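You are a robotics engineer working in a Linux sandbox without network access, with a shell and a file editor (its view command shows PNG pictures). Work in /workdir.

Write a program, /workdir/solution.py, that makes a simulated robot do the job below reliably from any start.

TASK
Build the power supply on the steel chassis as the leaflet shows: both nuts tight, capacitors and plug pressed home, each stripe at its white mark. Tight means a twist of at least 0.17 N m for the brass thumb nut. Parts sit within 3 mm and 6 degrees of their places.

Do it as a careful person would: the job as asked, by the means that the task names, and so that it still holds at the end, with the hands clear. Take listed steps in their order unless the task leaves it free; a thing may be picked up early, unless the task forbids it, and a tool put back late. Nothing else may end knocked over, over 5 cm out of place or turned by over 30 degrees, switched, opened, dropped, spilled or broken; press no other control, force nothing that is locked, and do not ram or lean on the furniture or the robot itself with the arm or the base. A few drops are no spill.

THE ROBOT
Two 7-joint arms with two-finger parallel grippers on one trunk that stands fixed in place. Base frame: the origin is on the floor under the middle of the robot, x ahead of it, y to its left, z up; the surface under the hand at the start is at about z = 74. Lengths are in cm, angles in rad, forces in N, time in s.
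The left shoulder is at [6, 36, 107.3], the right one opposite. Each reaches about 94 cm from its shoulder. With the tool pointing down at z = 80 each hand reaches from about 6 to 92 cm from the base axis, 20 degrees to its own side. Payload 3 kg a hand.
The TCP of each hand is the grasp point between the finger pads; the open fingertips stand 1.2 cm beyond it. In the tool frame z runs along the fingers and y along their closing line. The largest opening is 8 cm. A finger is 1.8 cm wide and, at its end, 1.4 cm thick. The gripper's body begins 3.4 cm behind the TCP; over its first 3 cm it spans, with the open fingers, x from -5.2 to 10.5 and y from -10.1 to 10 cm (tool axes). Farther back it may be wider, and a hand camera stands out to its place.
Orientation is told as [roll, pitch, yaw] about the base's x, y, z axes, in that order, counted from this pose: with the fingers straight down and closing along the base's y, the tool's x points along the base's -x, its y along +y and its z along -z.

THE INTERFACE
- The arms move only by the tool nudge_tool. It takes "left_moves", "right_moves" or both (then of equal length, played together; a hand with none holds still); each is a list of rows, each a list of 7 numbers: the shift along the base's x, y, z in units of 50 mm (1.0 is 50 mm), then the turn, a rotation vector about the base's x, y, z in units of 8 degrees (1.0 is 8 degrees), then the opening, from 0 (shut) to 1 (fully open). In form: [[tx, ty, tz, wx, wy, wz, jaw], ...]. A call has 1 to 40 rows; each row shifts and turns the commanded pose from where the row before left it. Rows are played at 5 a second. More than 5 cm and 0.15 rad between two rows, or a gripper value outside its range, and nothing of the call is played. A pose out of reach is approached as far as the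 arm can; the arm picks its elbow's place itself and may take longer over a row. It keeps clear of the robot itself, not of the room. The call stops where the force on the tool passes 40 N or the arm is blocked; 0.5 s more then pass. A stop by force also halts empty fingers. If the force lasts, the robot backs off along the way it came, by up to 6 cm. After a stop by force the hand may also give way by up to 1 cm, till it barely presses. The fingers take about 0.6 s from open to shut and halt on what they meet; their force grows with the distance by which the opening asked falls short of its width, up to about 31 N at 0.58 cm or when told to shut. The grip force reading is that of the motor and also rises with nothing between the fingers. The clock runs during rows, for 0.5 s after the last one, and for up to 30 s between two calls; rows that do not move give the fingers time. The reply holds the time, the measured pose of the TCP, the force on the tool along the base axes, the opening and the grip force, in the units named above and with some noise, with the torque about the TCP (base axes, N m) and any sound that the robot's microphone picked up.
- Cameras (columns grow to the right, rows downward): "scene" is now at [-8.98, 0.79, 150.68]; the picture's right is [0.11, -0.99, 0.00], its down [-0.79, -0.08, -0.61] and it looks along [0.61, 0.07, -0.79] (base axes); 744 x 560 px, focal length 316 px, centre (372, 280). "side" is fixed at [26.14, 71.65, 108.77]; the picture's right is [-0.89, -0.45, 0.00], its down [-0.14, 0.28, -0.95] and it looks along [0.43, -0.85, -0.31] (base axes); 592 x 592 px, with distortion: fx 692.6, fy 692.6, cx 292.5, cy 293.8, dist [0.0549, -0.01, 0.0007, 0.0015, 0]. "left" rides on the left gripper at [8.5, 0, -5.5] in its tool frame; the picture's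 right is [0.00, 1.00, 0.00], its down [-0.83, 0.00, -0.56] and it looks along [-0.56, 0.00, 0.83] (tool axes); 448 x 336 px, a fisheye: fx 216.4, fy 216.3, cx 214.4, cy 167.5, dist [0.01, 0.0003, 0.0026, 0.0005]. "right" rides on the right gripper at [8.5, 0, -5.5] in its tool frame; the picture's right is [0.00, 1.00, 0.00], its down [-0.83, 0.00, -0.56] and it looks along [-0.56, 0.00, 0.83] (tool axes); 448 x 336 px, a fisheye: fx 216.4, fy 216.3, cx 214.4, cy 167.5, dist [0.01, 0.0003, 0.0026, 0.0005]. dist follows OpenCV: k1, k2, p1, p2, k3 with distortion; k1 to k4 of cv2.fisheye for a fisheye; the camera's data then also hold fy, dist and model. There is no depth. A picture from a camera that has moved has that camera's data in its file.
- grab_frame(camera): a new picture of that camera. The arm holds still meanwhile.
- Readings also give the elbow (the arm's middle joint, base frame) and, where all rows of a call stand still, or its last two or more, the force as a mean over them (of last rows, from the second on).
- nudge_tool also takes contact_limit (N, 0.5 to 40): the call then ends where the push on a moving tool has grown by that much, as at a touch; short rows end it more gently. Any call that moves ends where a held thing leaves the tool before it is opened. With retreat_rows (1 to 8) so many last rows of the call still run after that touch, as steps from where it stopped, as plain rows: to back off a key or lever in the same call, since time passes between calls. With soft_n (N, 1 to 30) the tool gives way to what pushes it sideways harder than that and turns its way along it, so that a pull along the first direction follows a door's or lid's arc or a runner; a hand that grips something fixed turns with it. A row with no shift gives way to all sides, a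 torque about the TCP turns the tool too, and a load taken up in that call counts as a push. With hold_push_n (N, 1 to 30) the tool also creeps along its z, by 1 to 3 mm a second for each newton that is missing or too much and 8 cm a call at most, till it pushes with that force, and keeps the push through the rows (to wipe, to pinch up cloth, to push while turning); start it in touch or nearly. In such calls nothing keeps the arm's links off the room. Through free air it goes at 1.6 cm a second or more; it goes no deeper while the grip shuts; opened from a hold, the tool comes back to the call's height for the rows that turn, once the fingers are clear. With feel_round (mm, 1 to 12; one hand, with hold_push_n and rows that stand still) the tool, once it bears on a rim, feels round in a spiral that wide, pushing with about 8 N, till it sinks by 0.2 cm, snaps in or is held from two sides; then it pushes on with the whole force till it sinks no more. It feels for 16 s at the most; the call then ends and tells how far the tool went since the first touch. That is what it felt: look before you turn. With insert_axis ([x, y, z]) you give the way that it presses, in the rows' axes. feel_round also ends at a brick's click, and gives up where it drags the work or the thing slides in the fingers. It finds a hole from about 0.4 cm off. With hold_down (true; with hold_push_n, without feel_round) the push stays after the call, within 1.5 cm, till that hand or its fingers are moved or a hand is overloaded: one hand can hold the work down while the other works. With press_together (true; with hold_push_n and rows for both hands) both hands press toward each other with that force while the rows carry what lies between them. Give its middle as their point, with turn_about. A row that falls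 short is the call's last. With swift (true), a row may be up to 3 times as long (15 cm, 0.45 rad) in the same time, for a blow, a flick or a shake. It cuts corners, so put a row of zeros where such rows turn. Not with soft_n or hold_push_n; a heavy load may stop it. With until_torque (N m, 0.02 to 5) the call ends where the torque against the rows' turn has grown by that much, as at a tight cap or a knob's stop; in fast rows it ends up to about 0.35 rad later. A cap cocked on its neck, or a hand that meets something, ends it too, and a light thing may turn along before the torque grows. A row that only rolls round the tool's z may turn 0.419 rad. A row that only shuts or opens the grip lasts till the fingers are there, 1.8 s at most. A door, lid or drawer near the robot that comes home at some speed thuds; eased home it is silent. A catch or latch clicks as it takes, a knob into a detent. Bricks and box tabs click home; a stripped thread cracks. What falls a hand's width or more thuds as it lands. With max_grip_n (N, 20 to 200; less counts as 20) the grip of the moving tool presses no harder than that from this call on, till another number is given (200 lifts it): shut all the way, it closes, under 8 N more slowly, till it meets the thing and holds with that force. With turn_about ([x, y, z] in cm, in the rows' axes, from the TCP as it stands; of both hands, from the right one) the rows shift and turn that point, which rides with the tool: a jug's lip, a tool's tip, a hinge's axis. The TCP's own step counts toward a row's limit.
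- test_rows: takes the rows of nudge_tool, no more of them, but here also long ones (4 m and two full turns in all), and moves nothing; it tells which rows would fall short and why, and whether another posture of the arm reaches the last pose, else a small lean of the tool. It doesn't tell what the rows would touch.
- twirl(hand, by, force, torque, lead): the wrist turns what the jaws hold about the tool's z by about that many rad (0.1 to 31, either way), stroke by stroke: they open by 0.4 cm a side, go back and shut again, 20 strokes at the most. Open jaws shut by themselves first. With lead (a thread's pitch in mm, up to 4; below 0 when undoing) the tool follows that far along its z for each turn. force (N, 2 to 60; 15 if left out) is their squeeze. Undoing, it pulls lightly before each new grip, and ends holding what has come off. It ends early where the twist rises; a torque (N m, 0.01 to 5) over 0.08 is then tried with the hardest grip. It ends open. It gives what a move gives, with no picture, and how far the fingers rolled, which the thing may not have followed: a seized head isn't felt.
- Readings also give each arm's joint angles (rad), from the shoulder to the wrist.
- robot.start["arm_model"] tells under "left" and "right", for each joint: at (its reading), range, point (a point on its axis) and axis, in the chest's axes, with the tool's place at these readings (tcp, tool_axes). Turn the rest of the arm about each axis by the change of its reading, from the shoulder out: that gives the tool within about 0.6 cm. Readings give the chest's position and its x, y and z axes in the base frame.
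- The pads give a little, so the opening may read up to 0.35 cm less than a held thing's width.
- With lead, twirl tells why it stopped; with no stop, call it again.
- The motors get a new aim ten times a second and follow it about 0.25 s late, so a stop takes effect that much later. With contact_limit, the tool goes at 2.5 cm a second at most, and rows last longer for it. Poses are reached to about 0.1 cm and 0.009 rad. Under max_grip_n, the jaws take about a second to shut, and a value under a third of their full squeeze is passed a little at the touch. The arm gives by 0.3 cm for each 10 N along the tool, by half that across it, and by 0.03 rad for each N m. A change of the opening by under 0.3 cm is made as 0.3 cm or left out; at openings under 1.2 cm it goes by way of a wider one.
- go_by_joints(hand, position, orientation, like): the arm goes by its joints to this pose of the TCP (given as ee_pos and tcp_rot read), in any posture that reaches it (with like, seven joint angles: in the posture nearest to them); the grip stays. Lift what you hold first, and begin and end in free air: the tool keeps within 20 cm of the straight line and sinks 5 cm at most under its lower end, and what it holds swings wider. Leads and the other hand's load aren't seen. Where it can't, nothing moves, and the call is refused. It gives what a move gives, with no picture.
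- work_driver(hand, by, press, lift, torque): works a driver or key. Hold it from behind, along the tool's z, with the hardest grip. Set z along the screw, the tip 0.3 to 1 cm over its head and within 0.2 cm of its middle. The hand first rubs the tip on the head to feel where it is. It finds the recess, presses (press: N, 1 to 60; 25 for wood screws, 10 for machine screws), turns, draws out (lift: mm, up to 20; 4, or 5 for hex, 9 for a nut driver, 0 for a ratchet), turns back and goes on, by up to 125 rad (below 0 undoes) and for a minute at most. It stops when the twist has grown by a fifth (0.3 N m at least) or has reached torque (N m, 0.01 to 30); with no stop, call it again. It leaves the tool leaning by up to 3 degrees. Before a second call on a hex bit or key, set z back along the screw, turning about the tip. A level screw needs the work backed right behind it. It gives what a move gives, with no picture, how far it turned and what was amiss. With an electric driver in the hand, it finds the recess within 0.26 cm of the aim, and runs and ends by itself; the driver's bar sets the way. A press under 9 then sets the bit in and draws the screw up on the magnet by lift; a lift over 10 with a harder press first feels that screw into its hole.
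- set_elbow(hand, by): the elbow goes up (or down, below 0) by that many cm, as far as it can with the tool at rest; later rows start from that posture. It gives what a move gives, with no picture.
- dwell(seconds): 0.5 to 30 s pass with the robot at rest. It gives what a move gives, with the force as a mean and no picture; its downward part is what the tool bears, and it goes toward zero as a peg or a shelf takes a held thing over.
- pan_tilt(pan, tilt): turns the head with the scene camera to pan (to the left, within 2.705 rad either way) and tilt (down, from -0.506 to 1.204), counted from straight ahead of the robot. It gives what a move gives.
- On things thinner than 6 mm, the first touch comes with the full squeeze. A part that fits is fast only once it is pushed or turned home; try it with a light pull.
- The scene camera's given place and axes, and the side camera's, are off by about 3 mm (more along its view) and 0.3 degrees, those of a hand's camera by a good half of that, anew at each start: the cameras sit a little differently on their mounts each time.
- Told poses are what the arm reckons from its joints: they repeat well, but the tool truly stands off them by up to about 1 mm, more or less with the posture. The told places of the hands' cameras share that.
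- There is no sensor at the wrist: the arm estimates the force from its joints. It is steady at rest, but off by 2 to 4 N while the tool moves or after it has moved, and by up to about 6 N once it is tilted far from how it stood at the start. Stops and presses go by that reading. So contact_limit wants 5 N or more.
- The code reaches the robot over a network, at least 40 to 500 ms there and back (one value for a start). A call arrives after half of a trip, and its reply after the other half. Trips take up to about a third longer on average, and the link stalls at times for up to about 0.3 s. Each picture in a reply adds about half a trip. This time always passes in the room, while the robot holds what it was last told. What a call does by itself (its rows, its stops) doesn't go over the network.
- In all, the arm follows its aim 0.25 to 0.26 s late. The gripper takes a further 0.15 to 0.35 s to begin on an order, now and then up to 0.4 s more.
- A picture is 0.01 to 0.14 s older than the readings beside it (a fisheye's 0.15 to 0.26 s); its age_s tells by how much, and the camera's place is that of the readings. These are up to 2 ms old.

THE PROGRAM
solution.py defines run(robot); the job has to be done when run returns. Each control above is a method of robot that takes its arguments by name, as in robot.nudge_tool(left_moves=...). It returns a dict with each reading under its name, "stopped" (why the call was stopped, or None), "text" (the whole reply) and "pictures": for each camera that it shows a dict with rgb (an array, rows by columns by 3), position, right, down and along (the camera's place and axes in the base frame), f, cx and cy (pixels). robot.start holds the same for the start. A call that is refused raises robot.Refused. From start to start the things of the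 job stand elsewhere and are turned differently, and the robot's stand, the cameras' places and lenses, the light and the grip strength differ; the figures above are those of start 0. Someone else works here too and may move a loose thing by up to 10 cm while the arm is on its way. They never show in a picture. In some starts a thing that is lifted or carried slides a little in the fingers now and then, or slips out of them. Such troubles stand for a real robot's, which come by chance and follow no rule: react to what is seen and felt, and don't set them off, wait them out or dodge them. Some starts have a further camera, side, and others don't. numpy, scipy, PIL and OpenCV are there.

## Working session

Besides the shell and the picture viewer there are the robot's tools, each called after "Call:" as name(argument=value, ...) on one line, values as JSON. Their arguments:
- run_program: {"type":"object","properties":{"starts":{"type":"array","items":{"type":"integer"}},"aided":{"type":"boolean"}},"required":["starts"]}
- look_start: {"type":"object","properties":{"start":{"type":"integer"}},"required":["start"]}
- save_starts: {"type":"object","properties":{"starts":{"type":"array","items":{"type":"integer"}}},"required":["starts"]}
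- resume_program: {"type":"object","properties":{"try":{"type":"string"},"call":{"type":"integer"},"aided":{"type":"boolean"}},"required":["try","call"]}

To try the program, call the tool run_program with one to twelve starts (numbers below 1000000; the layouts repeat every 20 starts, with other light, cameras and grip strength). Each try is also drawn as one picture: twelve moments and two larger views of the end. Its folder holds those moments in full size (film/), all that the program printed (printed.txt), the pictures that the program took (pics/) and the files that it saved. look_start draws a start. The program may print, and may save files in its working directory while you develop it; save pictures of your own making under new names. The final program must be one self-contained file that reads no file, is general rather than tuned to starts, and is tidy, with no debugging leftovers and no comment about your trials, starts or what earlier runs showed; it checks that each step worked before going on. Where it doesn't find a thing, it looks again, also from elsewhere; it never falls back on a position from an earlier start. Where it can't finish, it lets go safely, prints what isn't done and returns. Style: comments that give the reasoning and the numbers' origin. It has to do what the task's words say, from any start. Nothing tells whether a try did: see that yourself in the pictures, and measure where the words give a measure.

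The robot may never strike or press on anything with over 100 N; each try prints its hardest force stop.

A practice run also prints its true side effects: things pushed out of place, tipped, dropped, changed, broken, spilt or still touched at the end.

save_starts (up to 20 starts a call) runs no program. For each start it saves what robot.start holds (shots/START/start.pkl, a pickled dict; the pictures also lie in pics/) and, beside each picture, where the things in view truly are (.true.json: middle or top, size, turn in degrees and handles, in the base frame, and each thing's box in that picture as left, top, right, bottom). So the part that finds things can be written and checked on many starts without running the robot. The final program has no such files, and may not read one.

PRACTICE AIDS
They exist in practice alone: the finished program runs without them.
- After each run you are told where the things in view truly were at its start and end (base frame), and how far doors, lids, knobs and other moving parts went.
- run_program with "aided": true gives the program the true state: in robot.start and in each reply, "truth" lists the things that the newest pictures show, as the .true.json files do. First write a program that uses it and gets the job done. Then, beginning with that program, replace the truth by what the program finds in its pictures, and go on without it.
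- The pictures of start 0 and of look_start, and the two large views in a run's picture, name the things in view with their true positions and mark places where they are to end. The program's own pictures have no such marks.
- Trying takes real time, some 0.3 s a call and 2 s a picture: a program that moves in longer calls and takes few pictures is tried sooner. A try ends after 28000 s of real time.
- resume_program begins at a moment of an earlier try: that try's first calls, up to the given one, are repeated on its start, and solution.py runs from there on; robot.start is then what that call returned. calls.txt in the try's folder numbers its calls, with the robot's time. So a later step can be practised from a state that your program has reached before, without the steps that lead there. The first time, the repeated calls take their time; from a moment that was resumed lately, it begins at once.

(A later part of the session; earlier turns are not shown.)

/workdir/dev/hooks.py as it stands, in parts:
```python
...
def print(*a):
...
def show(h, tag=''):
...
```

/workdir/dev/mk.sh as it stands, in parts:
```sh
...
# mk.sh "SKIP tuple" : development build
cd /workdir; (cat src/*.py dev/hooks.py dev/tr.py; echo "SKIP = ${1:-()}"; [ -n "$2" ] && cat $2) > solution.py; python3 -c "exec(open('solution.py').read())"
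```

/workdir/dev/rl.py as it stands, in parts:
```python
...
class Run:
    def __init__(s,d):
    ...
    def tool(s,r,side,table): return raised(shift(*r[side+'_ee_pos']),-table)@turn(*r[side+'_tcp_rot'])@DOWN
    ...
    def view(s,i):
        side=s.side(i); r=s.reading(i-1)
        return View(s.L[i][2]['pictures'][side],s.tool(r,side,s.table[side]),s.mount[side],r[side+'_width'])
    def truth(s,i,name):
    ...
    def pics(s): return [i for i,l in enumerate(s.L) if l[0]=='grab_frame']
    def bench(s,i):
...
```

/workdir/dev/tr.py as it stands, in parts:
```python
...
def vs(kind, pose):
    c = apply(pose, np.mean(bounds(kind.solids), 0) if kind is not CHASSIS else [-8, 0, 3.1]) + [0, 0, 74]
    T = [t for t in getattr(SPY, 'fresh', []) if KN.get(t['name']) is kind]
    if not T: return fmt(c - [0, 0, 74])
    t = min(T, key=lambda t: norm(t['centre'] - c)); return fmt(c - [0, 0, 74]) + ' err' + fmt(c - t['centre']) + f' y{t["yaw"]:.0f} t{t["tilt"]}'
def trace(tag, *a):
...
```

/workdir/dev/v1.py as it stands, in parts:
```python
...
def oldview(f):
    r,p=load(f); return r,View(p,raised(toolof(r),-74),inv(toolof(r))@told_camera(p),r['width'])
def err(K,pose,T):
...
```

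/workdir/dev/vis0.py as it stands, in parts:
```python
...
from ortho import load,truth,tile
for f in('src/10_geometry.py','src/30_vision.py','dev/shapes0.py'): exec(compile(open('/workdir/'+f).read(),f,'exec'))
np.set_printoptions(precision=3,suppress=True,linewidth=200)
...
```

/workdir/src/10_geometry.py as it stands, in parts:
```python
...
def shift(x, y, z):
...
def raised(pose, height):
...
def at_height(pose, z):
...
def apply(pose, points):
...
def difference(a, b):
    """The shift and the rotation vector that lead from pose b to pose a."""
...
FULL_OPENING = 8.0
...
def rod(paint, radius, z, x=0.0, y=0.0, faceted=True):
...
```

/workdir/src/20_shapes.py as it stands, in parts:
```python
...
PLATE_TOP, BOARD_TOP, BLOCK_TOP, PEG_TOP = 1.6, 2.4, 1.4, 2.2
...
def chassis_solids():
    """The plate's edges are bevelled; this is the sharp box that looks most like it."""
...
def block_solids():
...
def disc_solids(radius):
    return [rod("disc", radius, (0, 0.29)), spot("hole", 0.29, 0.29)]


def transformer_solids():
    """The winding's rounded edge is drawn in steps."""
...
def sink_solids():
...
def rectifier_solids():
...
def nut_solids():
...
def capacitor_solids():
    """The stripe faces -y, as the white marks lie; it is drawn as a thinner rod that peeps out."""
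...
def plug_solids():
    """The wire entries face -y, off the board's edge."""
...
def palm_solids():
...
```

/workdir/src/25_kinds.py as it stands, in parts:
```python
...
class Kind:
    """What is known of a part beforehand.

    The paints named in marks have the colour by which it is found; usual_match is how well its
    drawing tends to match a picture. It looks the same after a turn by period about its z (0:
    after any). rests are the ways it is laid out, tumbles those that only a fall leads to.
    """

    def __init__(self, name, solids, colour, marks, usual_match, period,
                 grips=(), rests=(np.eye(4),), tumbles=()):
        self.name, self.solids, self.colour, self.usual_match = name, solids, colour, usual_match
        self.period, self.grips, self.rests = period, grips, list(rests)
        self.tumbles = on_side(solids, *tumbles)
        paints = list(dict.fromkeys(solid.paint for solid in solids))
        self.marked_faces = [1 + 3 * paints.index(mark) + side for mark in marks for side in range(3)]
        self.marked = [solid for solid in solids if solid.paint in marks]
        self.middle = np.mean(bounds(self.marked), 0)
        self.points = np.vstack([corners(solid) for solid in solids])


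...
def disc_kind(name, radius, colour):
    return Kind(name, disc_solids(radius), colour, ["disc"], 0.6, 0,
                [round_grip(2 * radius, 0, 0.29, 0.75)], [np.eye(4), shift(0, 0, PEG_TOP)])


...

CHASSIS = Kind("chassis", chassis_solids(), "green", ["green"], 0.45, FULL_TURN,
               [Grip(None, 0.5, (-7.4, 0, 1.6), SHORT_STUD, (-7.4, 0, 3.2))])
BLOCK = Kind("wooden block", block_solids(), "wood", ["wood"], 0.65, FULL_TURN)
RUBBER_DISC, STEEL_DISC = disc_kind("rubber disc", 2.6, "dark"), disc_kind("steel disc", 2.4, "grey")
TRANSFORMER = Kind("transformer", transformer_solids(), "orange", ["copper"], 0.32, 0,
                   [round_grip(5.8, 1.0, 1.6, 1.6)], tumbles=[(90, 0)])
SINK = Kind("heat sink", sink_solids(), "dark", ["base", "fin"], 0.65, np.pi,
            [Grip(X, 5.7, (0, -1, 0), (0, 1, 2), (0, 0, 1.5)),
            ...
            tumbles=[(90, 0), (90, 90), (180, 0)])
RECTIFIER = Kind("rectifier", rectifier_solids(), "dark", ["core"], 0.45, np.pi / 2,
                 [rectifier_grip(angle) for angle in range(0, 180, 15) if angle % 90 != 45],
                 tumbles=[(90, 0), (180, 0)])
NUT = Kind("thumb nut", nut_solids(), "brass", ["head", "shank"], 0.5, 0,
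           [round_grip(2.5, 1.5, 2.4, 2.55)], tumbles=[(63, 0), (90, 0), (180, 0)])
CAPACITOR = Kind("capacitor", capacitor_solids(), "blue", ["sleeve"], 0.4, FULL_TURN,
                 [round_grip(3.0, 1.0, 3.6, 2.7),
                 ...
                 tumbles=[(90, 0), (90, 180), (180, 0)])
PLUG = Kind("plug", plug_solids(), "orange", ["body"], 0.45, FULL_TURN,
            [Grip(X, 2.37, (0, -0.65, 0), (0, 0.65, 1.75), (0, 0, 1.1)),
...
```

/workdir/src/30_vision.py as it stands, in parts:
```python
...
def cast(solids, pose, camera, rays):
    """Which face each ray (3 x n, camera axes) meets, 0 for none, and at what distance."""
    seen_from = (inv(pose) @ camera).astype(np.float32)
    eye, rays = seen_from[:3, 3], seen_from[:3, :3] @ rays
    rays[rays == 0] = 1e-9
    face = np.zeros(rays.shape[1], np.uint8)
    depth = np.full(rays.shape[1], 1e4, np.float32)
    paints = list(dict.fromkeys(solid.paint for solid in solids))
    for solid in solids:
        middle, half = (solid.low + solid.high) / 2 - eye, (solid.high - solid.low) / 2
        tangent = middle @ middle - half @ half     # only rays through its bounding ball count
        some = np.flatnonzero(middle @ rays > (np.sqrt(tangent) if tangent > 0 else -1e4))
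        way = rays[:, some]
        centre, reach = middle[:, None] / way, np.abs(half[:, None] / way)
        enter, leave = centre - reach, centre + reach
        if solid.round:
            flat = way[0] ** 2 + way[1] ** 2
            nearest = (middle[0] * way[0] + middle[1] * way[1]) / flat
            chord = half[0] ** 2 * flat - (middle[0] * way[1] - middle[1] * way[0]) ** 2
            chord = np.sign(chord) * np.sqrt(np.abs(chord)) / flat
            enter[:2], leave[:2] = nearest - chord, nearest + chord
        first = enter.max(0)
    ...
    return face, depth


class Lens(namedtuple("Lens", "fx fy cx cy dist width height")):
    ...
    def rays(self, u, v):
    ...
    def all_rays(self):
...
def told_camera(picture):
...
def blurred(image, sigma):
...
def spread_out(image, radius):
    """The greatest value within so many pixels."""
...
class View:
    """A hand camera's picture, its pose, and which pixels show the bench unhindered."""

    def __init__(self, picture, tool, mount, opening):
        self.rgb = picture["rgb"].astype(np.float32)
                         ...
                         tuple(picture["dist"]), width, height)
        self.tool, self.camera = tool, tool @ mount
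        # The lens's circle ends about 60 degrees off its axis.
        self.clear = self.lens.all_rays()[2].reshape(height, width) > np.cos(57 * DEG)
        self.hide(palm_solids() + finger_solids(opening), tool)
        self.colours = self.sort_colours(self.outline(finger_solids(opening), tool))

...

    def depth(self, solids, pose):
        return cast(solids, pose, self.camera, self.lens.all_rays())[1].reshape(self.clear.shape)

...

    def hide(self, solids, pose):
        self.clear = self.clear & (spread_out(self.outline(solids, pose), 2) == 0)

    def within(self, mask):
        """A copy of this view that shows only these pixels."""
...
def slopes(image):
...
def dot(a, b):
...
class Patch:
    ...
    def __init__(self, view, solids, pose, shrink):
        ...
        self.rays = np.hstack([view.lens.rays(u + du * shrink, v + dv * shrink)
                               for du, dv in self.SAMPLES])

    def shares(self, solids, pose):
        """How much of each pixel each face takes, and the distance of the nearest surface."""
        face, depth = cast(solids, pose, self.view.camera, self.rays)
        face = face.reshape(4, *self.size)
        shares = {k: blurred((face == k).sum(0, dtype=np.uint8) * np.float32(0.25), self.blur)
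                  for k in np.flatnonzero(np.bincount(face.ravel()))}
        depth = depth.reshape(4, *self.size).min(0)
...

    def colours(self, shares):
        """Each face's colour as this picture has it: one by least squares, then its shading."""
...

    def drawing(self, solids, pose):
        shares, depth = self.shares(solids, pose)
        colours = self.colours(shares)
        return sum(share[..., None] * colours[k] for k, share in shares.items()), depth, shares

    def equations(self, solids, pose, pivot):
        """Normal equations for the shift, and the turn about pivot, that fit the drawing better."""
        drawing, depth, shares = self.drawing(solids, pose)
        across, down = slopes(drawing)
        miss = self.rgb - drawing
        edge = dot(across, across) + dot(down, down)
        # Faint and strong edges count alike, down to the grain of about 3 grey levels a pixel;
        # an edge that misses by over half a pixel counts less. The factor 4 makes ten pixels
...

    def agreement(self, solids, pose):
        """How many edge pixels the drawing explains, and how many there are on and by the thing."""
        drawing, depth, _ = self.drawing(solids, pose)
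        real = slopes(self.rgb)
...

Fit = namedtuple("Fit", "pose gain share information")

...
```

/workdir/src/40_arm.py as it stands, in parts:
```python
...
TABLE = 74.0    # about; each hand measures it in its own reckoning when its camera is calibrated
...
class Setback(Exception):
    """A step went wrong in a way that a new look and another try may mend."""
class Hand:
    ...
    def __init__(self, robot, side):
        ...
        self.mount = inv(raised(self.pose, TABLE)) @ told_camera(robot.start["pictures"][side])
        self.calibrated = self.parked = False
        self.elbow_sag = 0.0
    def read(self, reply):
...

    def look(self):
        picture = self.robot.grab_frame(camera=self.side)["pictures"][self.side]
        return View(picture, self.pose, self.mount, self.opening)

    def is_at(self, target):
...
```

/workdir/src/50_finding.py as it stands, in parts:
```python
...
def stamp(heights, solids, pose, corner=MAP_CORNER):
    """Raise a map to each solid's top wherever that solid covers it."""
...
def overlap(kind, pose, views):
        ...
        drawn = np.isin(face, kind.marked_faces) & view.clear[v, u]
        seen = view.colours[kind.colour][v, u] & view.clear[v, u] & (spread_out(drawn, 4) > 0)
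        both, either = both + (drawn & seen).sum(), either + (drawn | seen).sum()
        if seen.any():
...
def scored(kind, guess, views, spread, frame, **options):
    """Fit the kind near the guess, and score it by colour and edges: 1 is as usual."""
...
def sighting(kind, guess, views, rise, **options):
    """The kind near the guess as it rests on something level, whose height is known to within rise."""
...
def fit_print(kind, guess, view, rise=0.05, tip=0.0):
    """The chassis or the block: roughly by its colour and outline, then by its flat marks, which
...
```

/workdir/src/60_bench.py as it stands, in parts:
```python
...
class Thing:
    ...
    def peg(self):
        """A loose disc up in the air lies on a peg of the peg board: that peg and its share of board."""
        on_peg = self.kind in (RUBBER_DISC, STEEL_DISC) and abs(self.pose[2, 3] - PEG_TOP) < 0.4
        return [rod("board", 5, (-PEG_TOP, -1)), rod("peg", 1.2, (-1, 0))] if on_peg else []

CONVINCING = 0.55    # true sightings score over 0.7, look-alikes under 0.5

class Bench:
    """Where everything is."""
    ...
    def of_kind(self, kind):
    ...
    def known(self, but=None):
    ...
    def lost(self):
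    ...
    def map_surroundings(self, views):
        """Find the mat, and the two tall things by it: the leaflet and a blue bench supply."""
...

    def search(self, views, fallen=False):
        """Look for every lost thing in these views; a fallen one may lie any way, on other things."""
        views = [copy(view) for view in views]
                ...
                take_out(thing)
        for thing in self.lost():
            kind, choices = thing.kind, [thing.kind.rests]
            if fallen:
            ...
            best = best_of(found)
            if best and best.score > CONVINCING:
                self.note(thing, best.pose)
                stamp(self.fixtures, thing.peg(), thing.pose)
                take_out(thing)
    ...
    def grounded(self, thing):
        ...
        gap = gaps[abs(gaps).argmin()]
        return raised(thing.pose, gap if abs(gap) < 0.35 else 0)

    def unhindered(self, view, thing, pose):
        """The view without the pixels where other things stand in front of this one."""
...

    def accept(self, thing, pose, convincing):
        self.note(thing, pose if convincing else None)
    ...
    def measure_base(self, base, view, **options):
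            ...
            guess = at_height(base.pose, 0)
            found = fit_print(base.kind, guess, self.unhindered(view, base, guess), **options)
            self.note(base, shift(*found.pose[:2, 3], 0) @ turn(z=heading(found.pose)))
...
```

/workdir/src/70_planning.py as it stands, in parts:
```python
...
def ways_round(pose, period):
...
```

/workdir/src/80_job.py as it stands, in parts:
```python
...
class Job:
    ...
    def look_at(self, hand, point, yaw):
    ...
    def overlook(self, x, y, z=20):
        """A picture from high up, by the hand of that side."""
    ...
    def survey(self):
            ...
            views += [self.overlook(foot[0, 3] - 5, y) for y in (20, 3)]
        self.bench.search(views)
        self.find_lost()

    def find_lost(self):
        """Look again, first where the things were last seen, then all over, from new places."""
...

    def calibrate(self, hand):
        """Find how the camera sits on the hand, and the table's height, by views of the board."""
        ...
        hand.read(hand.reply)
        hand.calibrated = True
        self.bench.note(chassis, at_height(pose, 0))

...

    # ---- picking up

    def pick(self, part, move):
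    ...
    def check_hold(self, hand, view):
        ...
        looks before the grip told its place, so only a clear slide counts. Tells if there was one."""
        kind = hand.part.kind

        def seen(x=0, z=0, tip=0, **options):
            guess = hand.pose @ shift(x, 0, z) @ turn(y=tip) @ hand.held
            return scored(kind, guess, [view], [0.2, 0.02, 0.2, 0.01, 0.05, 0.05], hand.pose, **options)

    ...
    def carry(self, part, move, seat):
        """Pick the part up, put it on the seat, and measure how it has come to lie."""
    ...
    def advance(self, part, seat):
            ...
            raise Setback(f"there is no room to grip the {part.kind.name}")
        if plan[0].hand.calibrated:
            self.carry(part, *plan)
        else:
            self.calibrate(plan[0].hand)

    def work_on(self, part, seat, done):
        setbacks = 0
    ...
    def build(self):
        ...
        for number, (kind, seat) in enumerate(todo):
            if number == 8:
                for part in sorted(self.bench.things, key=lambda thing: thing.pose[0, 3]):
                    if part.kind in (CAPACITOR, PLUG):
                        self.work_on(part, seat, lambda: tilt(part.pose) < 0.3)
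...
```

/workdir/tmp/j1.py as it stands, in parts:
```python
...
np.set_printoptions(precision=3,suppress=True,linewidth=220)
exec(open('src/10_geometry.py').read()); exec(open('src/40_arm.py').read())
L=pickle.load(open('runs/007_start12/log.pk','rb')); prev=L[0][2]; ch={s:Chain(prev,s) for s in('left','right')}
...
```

View /workdir/tmp/m.png

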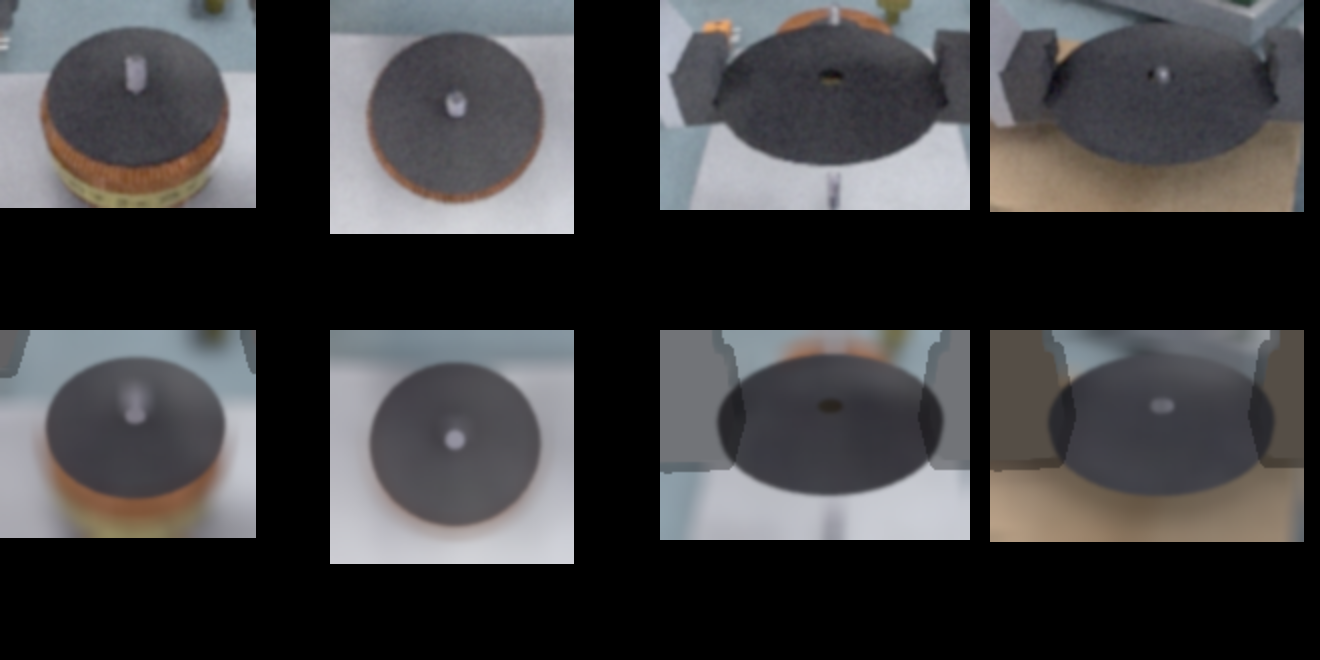

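```bash
cd /workdir && cat > dev/ed.py <<'EOF'
def sub(f,a,b):
    f='/workdir/'+f; s=open(f).read(); assert a in s,(f,a); open(f,'w').write(s.replace(a,b,1))
def cut(f,a,b,new):
    f='/workdir/'+f; s=open(f).read(); i=s.index(a); j=s.index(b,i) if b else len(s); open(f,'w').write(s[:i]+new+s[j:])
EOF
python3 - <<'EOF'
exec(open('/workdir/dev/ed.py').read())
V='src/30_vision.py'
sub(V,'face = np.zeros(rays.shape[1], np.uint8)','face = np.zeros(rays.shape[1], np.int16)')
sub(V,'''    """A hand camera's picture, its pose, and which pixels show the bench unhindered."""
''','''    """A hand camera's picture and its pose. clear tells which pixels are to be looked at, and
    scenery, by numbers below 0, which faces of known things they show."""
''')
sub(V,'''        self.hide(palm_solids()''','''        self.scenery = np.zeros((height, width), np.int16)
        self.hide(palm_solids()''')
cut(V,'    def depth(self','    def hide(','''    def faces_and_depth(self, solids, pose):
        return [image.reshape(self.clear.shape) for image in cast(solids, pose, self.camera, self.lens.all_rays())]

    def outline(self, solids, pose):
        return self.faces_and_depth(solids, pose)[0] > 0

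''')
sub(V,'''                               for du, dv in self.SAMPLES])
''','''                               for du, dv in self.SAMPLES])
        self.scenery = view.scenery[v.astype(int), u.astype(int)]
''')
sub(V,'''        face = face.reshape(4, *self.size)
''','''        face = face.reshape(4, *self.size)
        face = np.where(face > 0, face, self.scenery)
''')
sub(V,'for k in np.flatnonzero(np.bincount(face.ravel()))}','for k in np.unique(face)}')
cut(V,'    def drawing(','        edge = dot(across','''    def drawing(self, shares):
        """The faces in their colours, and those slopes of that which would move with the thing."""
        thing, scenery = np.zeros((2, *self.rgb.shape), np.float32)
        uncovered = np.full(self.size, 1e-4, np.float32)
        for k, colour in self.colours(shares).items():
            if k > 0:
                thing += shares[k][..., None] * colour
            else:
                scenery += shares[k][..., None] * colour
                uncovered += shares[k]
        behind = scenery / uncovered[..., None]
        return thing + scenery, [own + rim[..., None] * behind for own, rim in zip(slopes(thing), slopes(uncovered))]

    def equations(self, solids, pose, pivot):
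        """Normal equations for the shift, and the turn about pivot, that fit the drawing better."""
        shares, depth = self.shares(solids, pose)
        drawing, (across, down) = self.drawing(shares)
        miss = self.rgb - drawing
''')
cut(V,'        drawing, depth, _ = self.drawing(solids, pose)','Fit = namedtuple','''        shares, depth = self.shares(solids, pose)
        real = slopes(self.rgb)
        edge = sum(dot(s, s) for s in real)
        miss = sum(dot(a - b, a - b) for a, b in zip(real, slopes(self.drawing(shares)[0])))
        grain = 5 * np.quantile(edge, 0.2)      # a fifth of any patch is plain
        edge, miss = np.maximum(edge - grain, 0), np.maximum(miss - grain, 0)
        weight = self.clear * (depth < 1e3) / (blurred(np.maximum(edge, miss), 1.5) + 40)
        return np.array([((edge - miss) * weight).sum(), (edge * weight).sum()]) * self.shrink


''')
cut('src/60_bench.py','    def unhindered','    def accept','''    def staged(self, view, thing, pose):
        """The view with the other things as its scenery, less the pixels where they hide this one."""
        own = view.faces_and_depth(thing.kind.solids, pose)[1]
        scenery, nearest = np.zeros_like(view.scenery), np.full_like(own, 1e3)
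        for number, other in enumerate(self.known(thing)):
            faces, depth = view.faces_and_depth(other.kind.solids, other.pose)
            scenery = np.where(depth < nearest, -faces - 100 * number, scenery)
            nearest = np.minimum(nearest, depth)
        view = view.within(spread_out((nearest < own - 0.4) & (own < 1e3), 2) == 0)
        view.scenery = scenery
        return view

''')
s=open('/workdir/src/60_bench.py').read().replace('self.unhindered','self.staged'); open('/workdir/src/60_bench.py','w').write(s)
sub('src/50_finding.py','''        seen = view.colours[kind.colour][v, u] & view.clear[v, u] & (spread_out(drawn, 4) > 0)
''','''        beside = (spread_out(drawn, 4) > 0) & (view.scenery[v, u] != LOOK_ALIKE)
        seen = view.colours[kind.colour][v, u] & view.clear[v, u] & (beside | (face > 0))
''')
EOF
sed -i 's/(view.scenery\[v, u\] != LOOK_ALIKE)/~view.alike[v, u]/' src/50_finding.py
python3 - <<'EOF'
exec(open('/workdir/dev/ed.py').read())
V='src/30_vision.py'
sub(V,'''clear tells which pixels are to be looked at, and
    scenery, by numbers below 0, which faces of known things they show."""''','''clear tells which pixels are to be looked at; scenery,
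    by numbers below 0, which faces of known things they show; alike, where those have the colour
    of the thing looked for."""''')
sub(V,'''        self.scenery = np.zeros((height, width), np.int16)
''','''        self.scenery, self.alike = np.zeros((height, width), np.int16), np.zeros((height, width), bool)
''')
cut('src/60_bench.py','        scenery, nearest = np.zeros_like','    def accept','''        view, nearest = copy(view), np.full_like(own, 1e3)
        for number, other in enumerate(self.known(thing)):
            faces, depth = view.faces_and_depth(other.kind.solids, other.pose)
            view.scenery = np.where(depth < nearest, -faces - 100 * number, view.scenery)
            view.alike = np.where(depth < nearest, thing.kind.colour in other.kind.colours, view.alike)
            nearest = np.minimum(nearest, depth)
        return view.within(spread_out((nearest < own - 0.4) & (own < 1e3), 2) == 0)

''')
K='src/25_kinds.py'
sub(K,'The paints named in marks have the colour by which it is found;','The paints named in marks have the first of its colours, by which it is found;')
sub(K,'name, solids, colour, marks','name, solids, colours, marks')
sub(K,'''        self.name, self.solids, self.colour, self.usual_match = name, solids, colour, usual_match
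''','''        self.name, self.solids, self.usual_match = name, solids, usual_match
        self.colours, self.colour = colours, colours[0]
''')
sub(K,'disc_solids(radius), colour,','disc_solids(radius), [colour],')
sub(K,'chassis_solids(), "green"','chassis_solids(), ["green", "grey"]')
sub(K,'block_solids(), "wood"','block_solids(), ["wood", "brass"]')
sub(K,'transformer_solids(), "orange"','transformer_solids(), ["orange", "brass"]')
sub(K,'sink_solids(), "dark"','sink_solids(), ["dark"]')
sub(K,'rectifier_solids(), "dark"','rectifier_solids(), ["dark", "grey"]')
sub(K,'nut_solids(), "brass"','nut_solids(), ["brass"]')
sub(K,'capacitor_solids(), "blue"','capacitor_solids(), ["blue"]')
sub(K,'plug_solids(), "orange"','plug_solids(), ["orange"]')
sub('src/20_shapes.py','rod("disc", radius, (0, 0.29))','rod("disc", radius, (0, 0.29), faceted=False)')
sub('src/40_arm.py','''    def look(self):
''','''    def look(self):
        """A picture is up to 0.26 s older than the readings, so the arm has to rest first."""
        self.read(self.robot.dwell(seconds=0.5))
''')
sub('src/60_bench.py','stamp(self.fixtures, thing.peg(), thing.pose)','stamp(self.fixtures, thing.peg(), at_height(thing.pose, PEG_TOP))')
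sub('src/60_bench.py','abs(self.pose[2, 3] - PEG_TOP) < 0.4','abs(self.pose[2, 3] - PEG_TOP) < 0.55')
sub('src/60_bench.py','abs(gap) < 0.35','abs(gap) < 0.6')
EOF
cat > tmp/b3.py <<'EOF'
exec(open('/workdir/dev/rl.py').read())
cases=[(21,(135,137),RUBBER_DISC),(21,(164,166),STEEL_DISC),(22,(148,150),RUBBER_DISC),(28,(133,135),RUBBER_DISC),(21,(112,116),RUBBER_DISC),(21,(142,146),STEEL_DISC),(28,(106,110),RUBBER_DISC),(22,(120,124),RUBBER_DISC),(21,(79,83),TRANSFORMER)]
Rs={st:Run(f'runs/013_start{st}') for st in (21,22,28)}
for st,ids,K in cases:
        R=Rs[st]; b=R.bench(ids[1]); v=[R.view(i) for i in ids]
        th=min(b.of_kind(K),key=lambda t:norm(t.pose[:3,3]-apply(v[1].tool,[2,0,3]))); t0=time.time()
        v=[b.staged(x,th,th.pose) for x in v]; t1=time.time()
        f=sighting(K,th.pose,v,.1); g=sighting(K,shift(.3,.3,0)@th.pose,v,0)
        print('  ',st,ids,K.name[:3],th.pose[2,3].round(2),np.array([f.score,f.overlap,f.share]),difference(f.pose,th.pose)[:3],round(g.score,2),difference(g.pose,th.pose)[:2],round(t1-t0,2),round(time.time()-t1,2))
EOF
python3 tmp/b3.py; cat tmp/f1.py
```

```text
   21 (135, 137) rub 4.9 [1.349 0.953 0.85 ] [ 0.065 -0.038 -0.036] 1.32 [ 0.063 -0.016] 0.12 0.38
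   21 (164, 166) ste 5.2 [1.357 0.947 0.86 ] [ 0.026 -0.012  0.035] 0.17 [0.49 0.36] 0.13 0.48
   22 (148, 150) rub 4.9 [1.378 0.957 0.864] [ 0.026 -0.018 -0.058] 1.34 [0.015 0.014] 0.11 0.34
   28 (133, 135) rub 4.9 [1.426 0.951 0.9  ] [ 0.001 -0.088 -0.067] 1.41 [ 0.003 -0.048] 0.13 0.42
   21 (112, 116) rub 2.2 [1.307 0.956 0.82 ] [ 0.015 -0.008 -0.061] 1.2 [0.01  0.029] 0.08 0.43
   21 (142, 146) ste 2.2 [1.292 0.952 0.814] [0.055 0.008 0.008] 1.29 [0.057 0.005] 0.09 0.34
   28 (106, 110) rub 2.2 [1.255 0.928 0.811] [-0.012 -0.035 -0.056] 1.19 [-0.028 -0.012] 0.1 0.4
   22 (120, 124) rub 2.2 [1.329 0.947 0.842] [-0.022  0.061 -0.008] 1.32 [-0.023  0.064] 0.08 0.3
   21 (79, 83) tra 0.0 [1.4   0.785 0.571] [ 0.022  0.084 -0.011] 1.38 [0.021 0.093] 0.11 1.74
exec(open('/workdir/dev/v1.py').read())
ims=[]
def trace(w,thing,found):
    f=sorted(filter(None,found),key=lambda s:-s.score); e=[err(s.kind,s.pose,T) for s in f]
    print(thing.kind.name[:6],(f'{f[0].score:.2f}/{max([s.score for s,x in zip(f,e) if x[0]>1.5],default=0):.2f}'+(f' BAD e{e[0][0]:.1f} a{e[0][1]:.0f}' if e[0][0]>.5 or e[0][1]>3 else '')) if f else 'NONE',end=' | ')
for k in sys.argv[2:]:
    views=[];T=[]
    for f in sorted(glob.glob(f'runs/005_start{k}/survey_*.pkl')):
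        r,v=oldview(f); views.append(v); T+=r['truth']
    t0=time.time(); b=Bench(); b.map_surroundings(views); b.search(views); print(k,round(time.time()-t0,1)); ims.append(hmap(b))
tile(ims,3,f'tmp/m{sys.argv[1]}.png')
```

```bash
cd /workdir && (python3 tmp/f1.py 0 0 4 6 & python3 tmp/f1.py 1 9 12 15; wait); cat > tmp/f2.py <<'EOF'
exec(open('/workdir/dev/rl.py').read())
def trace(w,thing,found):
    f=sorted(filter(None,found),key=lambda s:-s.score); e=[err(s.kind,s.pose,T) for s in f]
    print(thing.kind.name[:6],(f'{f[0].score:.2f}/{max([s.score for s,x in zip(f,e) if x[0]>1.5],default=0):.2f}'+(f' BAD e{e[0][0]:.1f} a{e[0][1]:.0f}' if e[0][0]>.7 or e[0][1]>3 else '')) if f else 'NONE',end=' | ')
for k in sys.argv[1:]:
    R=Run('runs/'+k); st=R.L[0][2]; R.table={'left':74,'right':74}
    for side in R.table: R.mount[side]=inv(R.tool(st,side,0))@told_camera(st['pictures'][side])
    n=int(re.search(r'#(\d+) search',open(R.d+'/out.txt').read())[1]); ids=[i for i in R.pics() if i<=n]
    views=[R.view(i) for i in ids]; T=sum((R.L[i][2]['truth'] for i in ids),[])
    t0=time.time(); b=Bench(); b.map_surroundings(views); b.search(views); print(k,round(time.time()-t0,1))
EOF
python3 tmp/f2.py 013_start21 013_start22 013_start28
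```

```text
chassi 1.12/0.00 | transf 1.01/0.00 | capaci 1.03/0.18 | capaci 1.01/0.18 | plug 0.91/0.00 | rubber 1.21/0.32 | rubber 1.03/0.32 | steel  1.25/0.44 | wooden 1.23/0.00 | heat s 1.04/0.12 | thumb  1.16/0.00 | thumb  0.97/0.00 | rectif 0.97/0.17 | 9 22.7
chassi 1.10/0.00 | transf 1.12/0.00 | capaci 1.22/0.20 | capaci 1.11/0.20 | plug 0.88/0.00 | rubber 1.13/0.34 | rubber 1.01/0.34 | steel  1.04/0.22 | wooden 1.19/0.00 | heat s 0.87/0.29 | thumb  0.90/0.00 | thumb  0.78/0.00 | rectif 0.81/0.38 | 12 20.3
chassi 1.11/0.00 | transf 0.93/0.00 | capaci 1.12/0.24 | capaci 0.94/0.24 | plug 1.10/0.00 | rubber 1.29/0.30 | rubber 1.20/0.30 | steel  1.08/0.64 | wooden 1.22/0.00 | heat s 1.24/0.11 | thumb  0.98/0.00 | thumb  0.95/0.00 | rectif 0.75/0.18 | 15 23.2
chassi 1.12/0.00 | transf 0.82/0.00 | capaci 1.22/0.22 | capaci 1.19/0.20 | plug 1.36/0.00 | rubber 1.22/0.33 | rubber 0.95/0.33 | steel  0.94/0.56 | wooden 1.06/0.00 | heat s 1.03/0.14 | thumb  1.40/0.00 | thumb  1.05/0.00 | rectif 0.14/0.14 BAD e52.2 a39 | 0 27.7
chassi 1.25/0.00 | transf 1.27/0.00 | capaci 1.37/0.22 | capaci 1.27/0.22 | plug 1.11/0.00 | rubber 1.16/0.18 | rubber 1.10/0.18 | steel  1.05/0.41 | wooden 1.20/0.00 | heat s 1.17/-0.13 | thumb  1.28/0.00 | thumb  1.12/0.00 | rectif 1.18/0.32 | 4 19.3
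chassi 1.20/0.00 | transf 1.05/0.00 | capaci 1.10/0.23 | capaci 1.23/0.23 | plug 1.14/0.00 | rubber 1.11/0.36 | rubber 1.06/0.36 | steel  0.93/0.38 | wooden 0.93/0.00 BAD e0.2 a179 | heat s 1.02/0.34 | thumb  1.07/0.00 | thumb  1.06/0.00 | rectif 0.82/0.38 | 6 26.6
chassi 1.13/0.00 | transf 0.84/0.00 | capaci 1.00/0.28 | capaci 0.81/0.29 | plug 1.11/0.00 | rubber 1.21/0.24 | rubber 1.12/0.24 | steel  1.20/0.50 | wooden 1.05/0.00 | heat s 0.89/0.23 | thumb  0.92/0.00 | thumb  0.83/0.00 | rectif 0.77/0.52 | 013_start21 21.4
chassi 0.73/0.00 | transf 0.89/0.00 | capaci 1.23/0.00 | capaci 1.14/0.00 | plug 0.69/0.00 | rubber 1.21/0.26 | rubber 0.93/0.26 | steel  0.91/0.53 | wooden 1.21/0.00 | heat s 1.15/0.27 | thumb  0.94/0.00 | thumb  0.91/0.00 | rectif 0.65/0.23 | 013_start22 19.7
chassi 1.13/0.00 | transf 0.76/0.00 | capaci 0.98/0.22 | capaci 0.80/0.22 | plug 1.10/0.00 | rubber 1.20/0.25 | rubber 0.97/0.25 | steel  1.13/0.34 | wooden 1.08/0.00 BAD e0.3 a180 | heat s 1.08/0.30 | thumb  1.10/0.00 | thumb  0.94/0.00 | rectif 1.08/0.21 | 013_start28 21.1
```

```bash
cd /workdir && python3 - <<'EOF'
exec(open('/workdir/dev/ed.py').read())
J='src/80_job.py'
cut(J,'        self.bench.search(views)\n','    def find_lost','''        self.bench.search(views, [self.bench.chassis])
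        self.find_lost([self.bench.chassis])
        for hand in self.hands:
            self.calibrate(hand)
            for view in views:
                if view.side == hand.side:
                    view.camera = raised(view.tool, TABLE - hand.table) @ hand.mount
        self.bench.search(views, self.bench.lost())

''')
cut(J,'    def find_lost','    def calibrate','''    def find_lost(self, things):
        """Look again, first where the things were last seen, then all over, from new places."""
        def missing():
            return [thing for thing in things if thing.pose is None]

        places = [np.clip(thing.last_seen[:2, 3], [34, -36], [68, 40])
                  for thing in missing() if thing.last_seen is not None]
        rounds = [[(x + dx, y + dy) for dx, dy in ((6, -7), (0, 0), (6, 7))] for x, y in places]
        rounds += [[(x, y) for x in (35, 50, 65)] for y in (-32, -16, 0, 18, 36)]
        views = []
        for places in rounds:
            if missing():
                views += [self.overlook(x, y, 16) for x, y in places]
                self.bench.search(views, missing(), fallen=True, least=CONVINCING if places is rounds[-1] else SURE)
        if missing():
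            raise Setback(f"the {missing()[0].kind.name} was not found")

''')
sub(J,'self.find_lost()\n                if done','self.find_lost(self.bench.things)\n                if done')
cut(J,'        if plan[0].hand.calibrated:','    def work_on','        self.carry(part, *plan)\n\n')
sub(J,'        hand.calibrated = True\n','')
sub('src/40_arm.py','self.calibrated = self.parked = False','self.parked = False')
sub('src/40_arm.py','return View(picture, self.pose, self.mount, self.opening)','return View(picture, self.side, self.pose, self.mount, self.opening)')
sub('src/30_vision.py','def __init__(self, picture, tool, mount, opening):','def __init__(self, picture, side, tool, mount, opening):')
sub('src/30_vision.py','self.tool, self.camera = tool, tool @ mount','self.side, self.tool, self.camera = side, tool, tool @ mount')
sub('dev/rl.py',"['pictures'][side],s.tool","['pictures'][side],side,s.tool")
sub('dev/v1.py',"View(p,raised","View(p,None,raised")
B='src/60_bench.py'
sub(B,'def search(self, views, fallen=False):','def search(self, views, things, fallen=False, least=SURE):')
sub(B,'"""Look for every lost thing in','"""Look for lost things in')
sub(B,'        for thing in self.lost():\n','        for thing in things:\n')
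sub(B,'best.score > CONVINCING:','best.score > least:')
sub(B,'CONVINCING = 0.55    # true sightings score over 0.7, look-alikes under 0.5','CONVINCING, SURE = 0.55, 0.7    # true sightings mostly score over 0.8, look-alikes under 0.5')
sub(J,'''            return scored(kind, guess, [view], [0.2''','''            return scored(kind, guess, views, [0.2''')
sub(J,'''        kind = hand.part.kind

''','''        kind, views = hand.part.kind, [self.bench.staged(view, hand.part, hand.part.pose)]

''')
sub(J,'''            if number == 8:
''','''            if number == 8:
                self.orient_block()
''')
sub(J,'''    # ---- picking up
''','''    def orient_block(self):
        """From afar the block looks much the same both ways round."""
        block = self.bench.block
        hand = self.left if block.pose[1, 3] > 2 else self.right
        hand.jaw = FULL_OPENING
        views = [self.look_at(hand, apply(block.pose, [0, y, BLOCK_TOP]), 0) for y in (-4, 4)]
        views = [self.bench.staged(view, block, block.pose) for view in views]
        fits = [[fit_print(BLOCK, at_height(pose, 0), view) for view in views] for pose in ways_round(block.pose, np.pi)]
        trace("block", *[np.array([f.share, f.gain]) for both in fits for f in both])
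        block.pose = max(fits, key=lambda both: sum(found.gain for found in both))[0].pose

    # ---- picking up
''')
sub('dev/tr.py',"f' y{t[\"yaw\"]:.0f} t{t[\"tilt\"]}'","(f' y{t[\"yaw\"]:.0f}' if kind.period else '') + (f' t{t[\"tilt\"]}' if t['tilt'] > 1 else '')")
EOF
dev/mk.sh
```

```text
(no output)
```

Call:
run_program(starts=[21,22,28], aided=true)

```text
start 21: the program ran to its end; ended at 1851 s after 892 calls; force stops 1, the hardest at 51 N; side effects: none; picture: runs/014_start21/film.png
truly, at the start (base frame, cm): steel chassis middle [58.7, -3.3, 77.1], turned -99.0 degrees; rubber disc middle [50.2, 21.0, 76.3], turned 81.0 degrees; rubber disc middle [57.1, 19.9, 76.3], turned 81.0 degrees; steel disc middle [64.0, 18.8, 76.3], turned 81.0 degrees; ring transformer middle [41.2, 16.3, 75.5], turned -178.0 degrees; finned heat sink middle [41.5, -8.8, 75.0], turned -37.0 degrees; square rectifier middle [43.2, -16.4, 74.9], turned -65.0 degrees; brass thumb nut middle [38.6, -21.3, 75.2], turned 95.0 degrees; brass thumb nut middle [40.1, -27.8, 75.2], turned -154.0 degrees; blue capacitor middle [53.3, -34.2, 75.5], turned -135.0 degrees; blue capacitor middle [60.0, -24.2, 77.2], turned 86.0 degrees; orange terminal plug middle [47.7, -25.2, 74.7], turned 173.0 degrees; peg board middle [57.1, 19.9, 75.3], turned -99.0 degrees; capacitor block middle [60.0, -24.2, 74.7], turned -94.0 degrees; leaflet middle [80.9, 0.0, 87.3], turned -93.0 degrees; blue banana plug middle [60.7, -45.6, 74.6], turned 90.0 degrees
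truly, at the end (base frame, cm): steel chassis middle [58.6, -3.3, 77.1], turned -99.0 degrees; rubber disc middle [59.7, 3.9, 79.0], turned 72.0 degrees; rubber disc middle [59.8, 3.9, 75.7], turned 55.0 degrees; steel disc middle [59.8, 4.0, 79.3], turned 56.0 degrees; ring transformer middle [59.8, 4.0, 77.4], turned -172.0 degrees; finned heat sink middle [58.5, -4.0, 76.6], turned -99.0 degrees; square rectifier middle [58.5, -4.0, 76.8], turned -99.0 degrees; brass thumb nut middle [58.5, -3.9, 77.9], turned 81.0 degrees; brass thumb nut middle [59.8, 4.0, 80.7], turned -160.0 degrees; blue capacitor middle [54.4, -34.9, 75.5], turned -43.0 degrees; blue capacitor middle [60.0, -24.2, 77.2], turned 86.0 degrees; orange terminal plug middle [54.2, -23.8, 75.9], turned 86.0 degrees; capacitor block middle [60.0, -24.2, 74.7], turned -94.0 degrees; blue banana plug middle [60.7, -45.6, 74.6], turned 90.0 degrees; blue banana lead middle [48.5, -48.2, 74.3]; blue banana plug middle [60.7, -50.8, 74.6], turned 90.0 degrees
truly, parts that move: brown mailer front wall turns from 90 (shut) to 0 (open) degrees: -0 at the start, -0 to -0 on the way, -0 at the end; brown mailer left front ear turns from 90 (shut) to 0 (open) degrees: -0 at the start, -0 to -0 on the way, -0 at the end; brown mailer right front ear turns from 90 (shut) to 0 (open) degrees: -0 at the start, -0 to -0 on the way, -0 at the end; brown mailer right inner wall turns from 90 (shut) to 0 (open) degrees: 0 at the start, 0 to 0 on the way, 0 at the end; brown mailer right wall top turns from 90 (shut) to 0 (open) degrees: 0 at the start, 0 to 0 on the way, 0 at the end; brown mailer right outer wall turns from 90 (shut) to 0 (open) degrees: -0 at the start, -0 to -0 on the way, -0 at the end

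start 22: the program ran to its end; ended at 2479 s after 1063 calls; force stops 0; side effects: none; picture: runs/014_start22/film.png
truly, at the start (base frame, cm): steel chassis middle [52.3, 5.0, 77.1], turned -90.0 degrees; rubber disc middle [41.3, 30.8, 76.3], turned 74.0 degrees; rubber disc middle [48.0, 28.9, 76.3], turned 74.0 degrees; steel disc middle [54.7, 27.0, 76.3], turned 74.0 degrees; ring transformer middle [37.7, 12.0, 75.5], turned 76.0 degrees; finned heat sink middle [41.8, -22.8, 75.0], turned 13.0 degrees; square rectifier middle [41.4, -2.8, 74.9], turned -133.0 degrees; brass thumb nut middle [40.4, -13.3, 75.2], turned -164.0 degrees; brass thumb nut middle [30.5, -15.8, 75.2], turned 19.0 degrees; blue capacitor middle [62.0, -22.3, 75.5], turned -30.0 degrees; blue capacitor middle [52.1, -24.7, 75.5], turned 123.0 degrees; orange terminal plug middle [39.6, -8.4, 74.7], turned -179.0 degrees; peg board middle [48.0, 28.9, 75.3], turned -106.0 degrees; capacitor block middle [54.3, -15.5, 74.7], turned -90.0 degrees; leaflet middle [76.0, 6.0, 87.3], turned -92.0 degrees; blue banana plug middle [55.7, -35.6, 74.6], turned 90.0 degrees
truly, at the end (base frame, cm): steel chassis middle [49.1, 8.4, 77.1], turned -92.0 degrees; rubber disc middle [49.3, 15.8, 79.0], turned 39.0 degrees; rubber disc middle [49.3, 15.8, 75.7], turned 58.0 degrees; steel disc middle [49.3, 15.8, 79.3], turned 58.0 degrees; ring transformer middle [49.3, 15.8, 77.4], turned 77.0 degrees; finned heat sink middle [49.1, 7.7, 76.6], turned 88.0 degrees; square rectifier middle [49.1, 7.8, 76.8], turned 178.0 degrees; brass thumb nut middle [49.3, 15.8, 80.7], turned -179.0 degrees; brass thumb nut middle [49.0, 7.8, 77.9], turned 3.0 degrees; blue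 capacitor middle [60.2, -15.3, 77.2], turned 126.0 degrees; blue capacitor middle [56.5, -5.3, 75.5], turned 31.0 degrees; orange terminal plug middle [48.6, -15.5, 75.9], turned 90.0 degrees; peg board middle [48.0, 28.9, 75.3], turned -106.0 degrees; brown mailer right inner wall middle [47.5, 47.1, 74.1], turned to 0.0 degrees (shut 90.0, open 0.0); brown mailer right lid wing middle [66.5, 57.1, 74.1], turned to 0.0 degrees (shut 90.0, open 0.0); brown mailer right back ear middle [56.9, 56.4, 74.1], turned to 0.0 degrees (shut 90.0, open 0.0)
truly, parts that move: brown mailer right front ear turns from 90 (shut) to 0 (open) degrees: -0 at the start, -0 to -0 on the way, -0 at the end; brown mailer front wall turns from 90 (shut) to 0 (open) degrees: -0 at the start, -0 to -0 on the way, -0 at the end; brown mailer right outer wall turns from 90 (shut) to 0 (open) degrees: -0 at the start, -0 to -0 on the way, -0 at the end; brown mailer right inner wall turns from 90 (shut) to 0 (open) degrees: 0 at the start, 0 to 0 on the way, 0 at the end; brown mailer right wall top turns from 90 (shut) to 0 (open) degrees: 0 at the start, 0 to 0 on the way, 0 at the end; brown mailer right lid wing turns from 90 (shut) to 0 (open) degrees: 0 at the start, 0 to 0 on the way, 0 at the end; brown mailer right back ear turns from 90 (shut) to 0 (open) degrees: 0 at the start, 0 to 0 on the way, 0 at the end

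start 28: the program ran to its end; ended at 1900 s after 873 calls; force stops 0; side effects: none; picture: runs/014_start28/film.png
truly, at the start (base frame, cm): steel chassis middle [45.0, 8.6, 77.1], turned 86.0 degrees; rubber disc middle [40.1, 26.3, 76.3], turned 103.0 degrees; rubber disc middle [46.9, 27.9, 76.3], turned 103.0 degrees; steel disc middle [53.7, 29.5, 76.3], turned 103.0 degrees; ring transformer middle [31.0, 1.5, 75.5], turned -177.0 degrees; finned heat sink middle [31.3, 17.3, 75.0], turned 80.0 degrees; square rectifier middle [55.9, 1.4, 74.9], turned -177.0 degrees; brass thumb nut middle [31.7, -10.6, 75.2], turned 126.0 degrees; brass thumb nut middle [39.7, -8.7, 75.2], turned -153.0 degrees; blue capacitor middle [51.5, -18.5, 77.2], turned 99.0 degrees; blue capacitor middle [45.5, -19.5, 77.2], turned 99.0 degrees; orange terminal plug middle [51.5, -6.5, 74.7], turned 91.0 degrees; peg board middle [46.9, 27.9, 75.3], turned -77.0 degrees; capacitor block middle [45.5, -19.5, 74.7], turned -81.0 degrees; blue banana plug middle [50.7, -35.6, 74.6], turned 90.0 degrees; leaflet middle [73.3, 5.6, 87.3], turned -89.0 degrees
truly, at the end (base frame, cm): steel chassis middle [44.1, 9.1, 77.1], turned 86.0 degrees; rubber disc middle [43.6, 1.6, 79.0], turned 70.0 degrees; rubber disc middle [43.6, 1.7, 75.7], turned 54.0 degrees; steel disc middle [43.6, 1.7, 79.3], turned 70.0 degrees; ring transformer middle [43.6, 1.7, 77.4], turned -167.0 degrees; finned heat sink middle [44.2, 9.7, 76.6], turned 87.0 degrees; square rectifier middle [44.1, 9.7, 76.8], turned -93.0 degrees; brass thumb nut middle [44.1, 9.7, 77.9], turned 137.0 degrees; brass thumb nut middle [43.6, 1.7, 80.7], turned -167.0 degrees; blue capacitor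 middle [51.7, -18.4, 77.2], turned 97.0 degrees; blue capacitor middle [45.6, -19.5, 77.2], turned 99.0 degrees; orange terminal plug middle [39.9, -20.5, 75.9], turned 100.0 degrees; capacitor block middle [45.6, -19.5, 74.7], turned -81.0 degrees; blue banana plug middle [50.7, -35.6, 74.6], turned 90.0 degrees; blue banana plug middle [50.7, -40.8, 74.6], turned 90.0 degrees; blue banana lead middle [38.5, -38.2, 74.3]
truly, parts that move: brown mailer right front ear turns from 90 (shut) to 0 (open) degrees: -0 at the start, -0 to -0 on the way, -0 at the end; brown mailer front wall turns from 90 (shut) to 0 (open) degrees: -0 at the start, -0 to -0 on the way, -0 at the end; brown mailer right outer wall turns from 90 (shut) to 0 (open) degrees: -0 at the start, -0 to -0 on the way, -0 at the end; brown mailer right inner wall turns from 90 (shut) to 0 (open) degrees: 0 at the start, 0 to 0 on the way, 0 at the end; brown mailer right wall top turns from 90 (shut) to 0 (open) degrees: 0 at the start, 0 to 0 on the way, 0 at the end; brown mailer right back ear turns from 90 (shut) to 0 (open) degrees: 0 at the start, 0 to 0 on the way, 0 at the end
```

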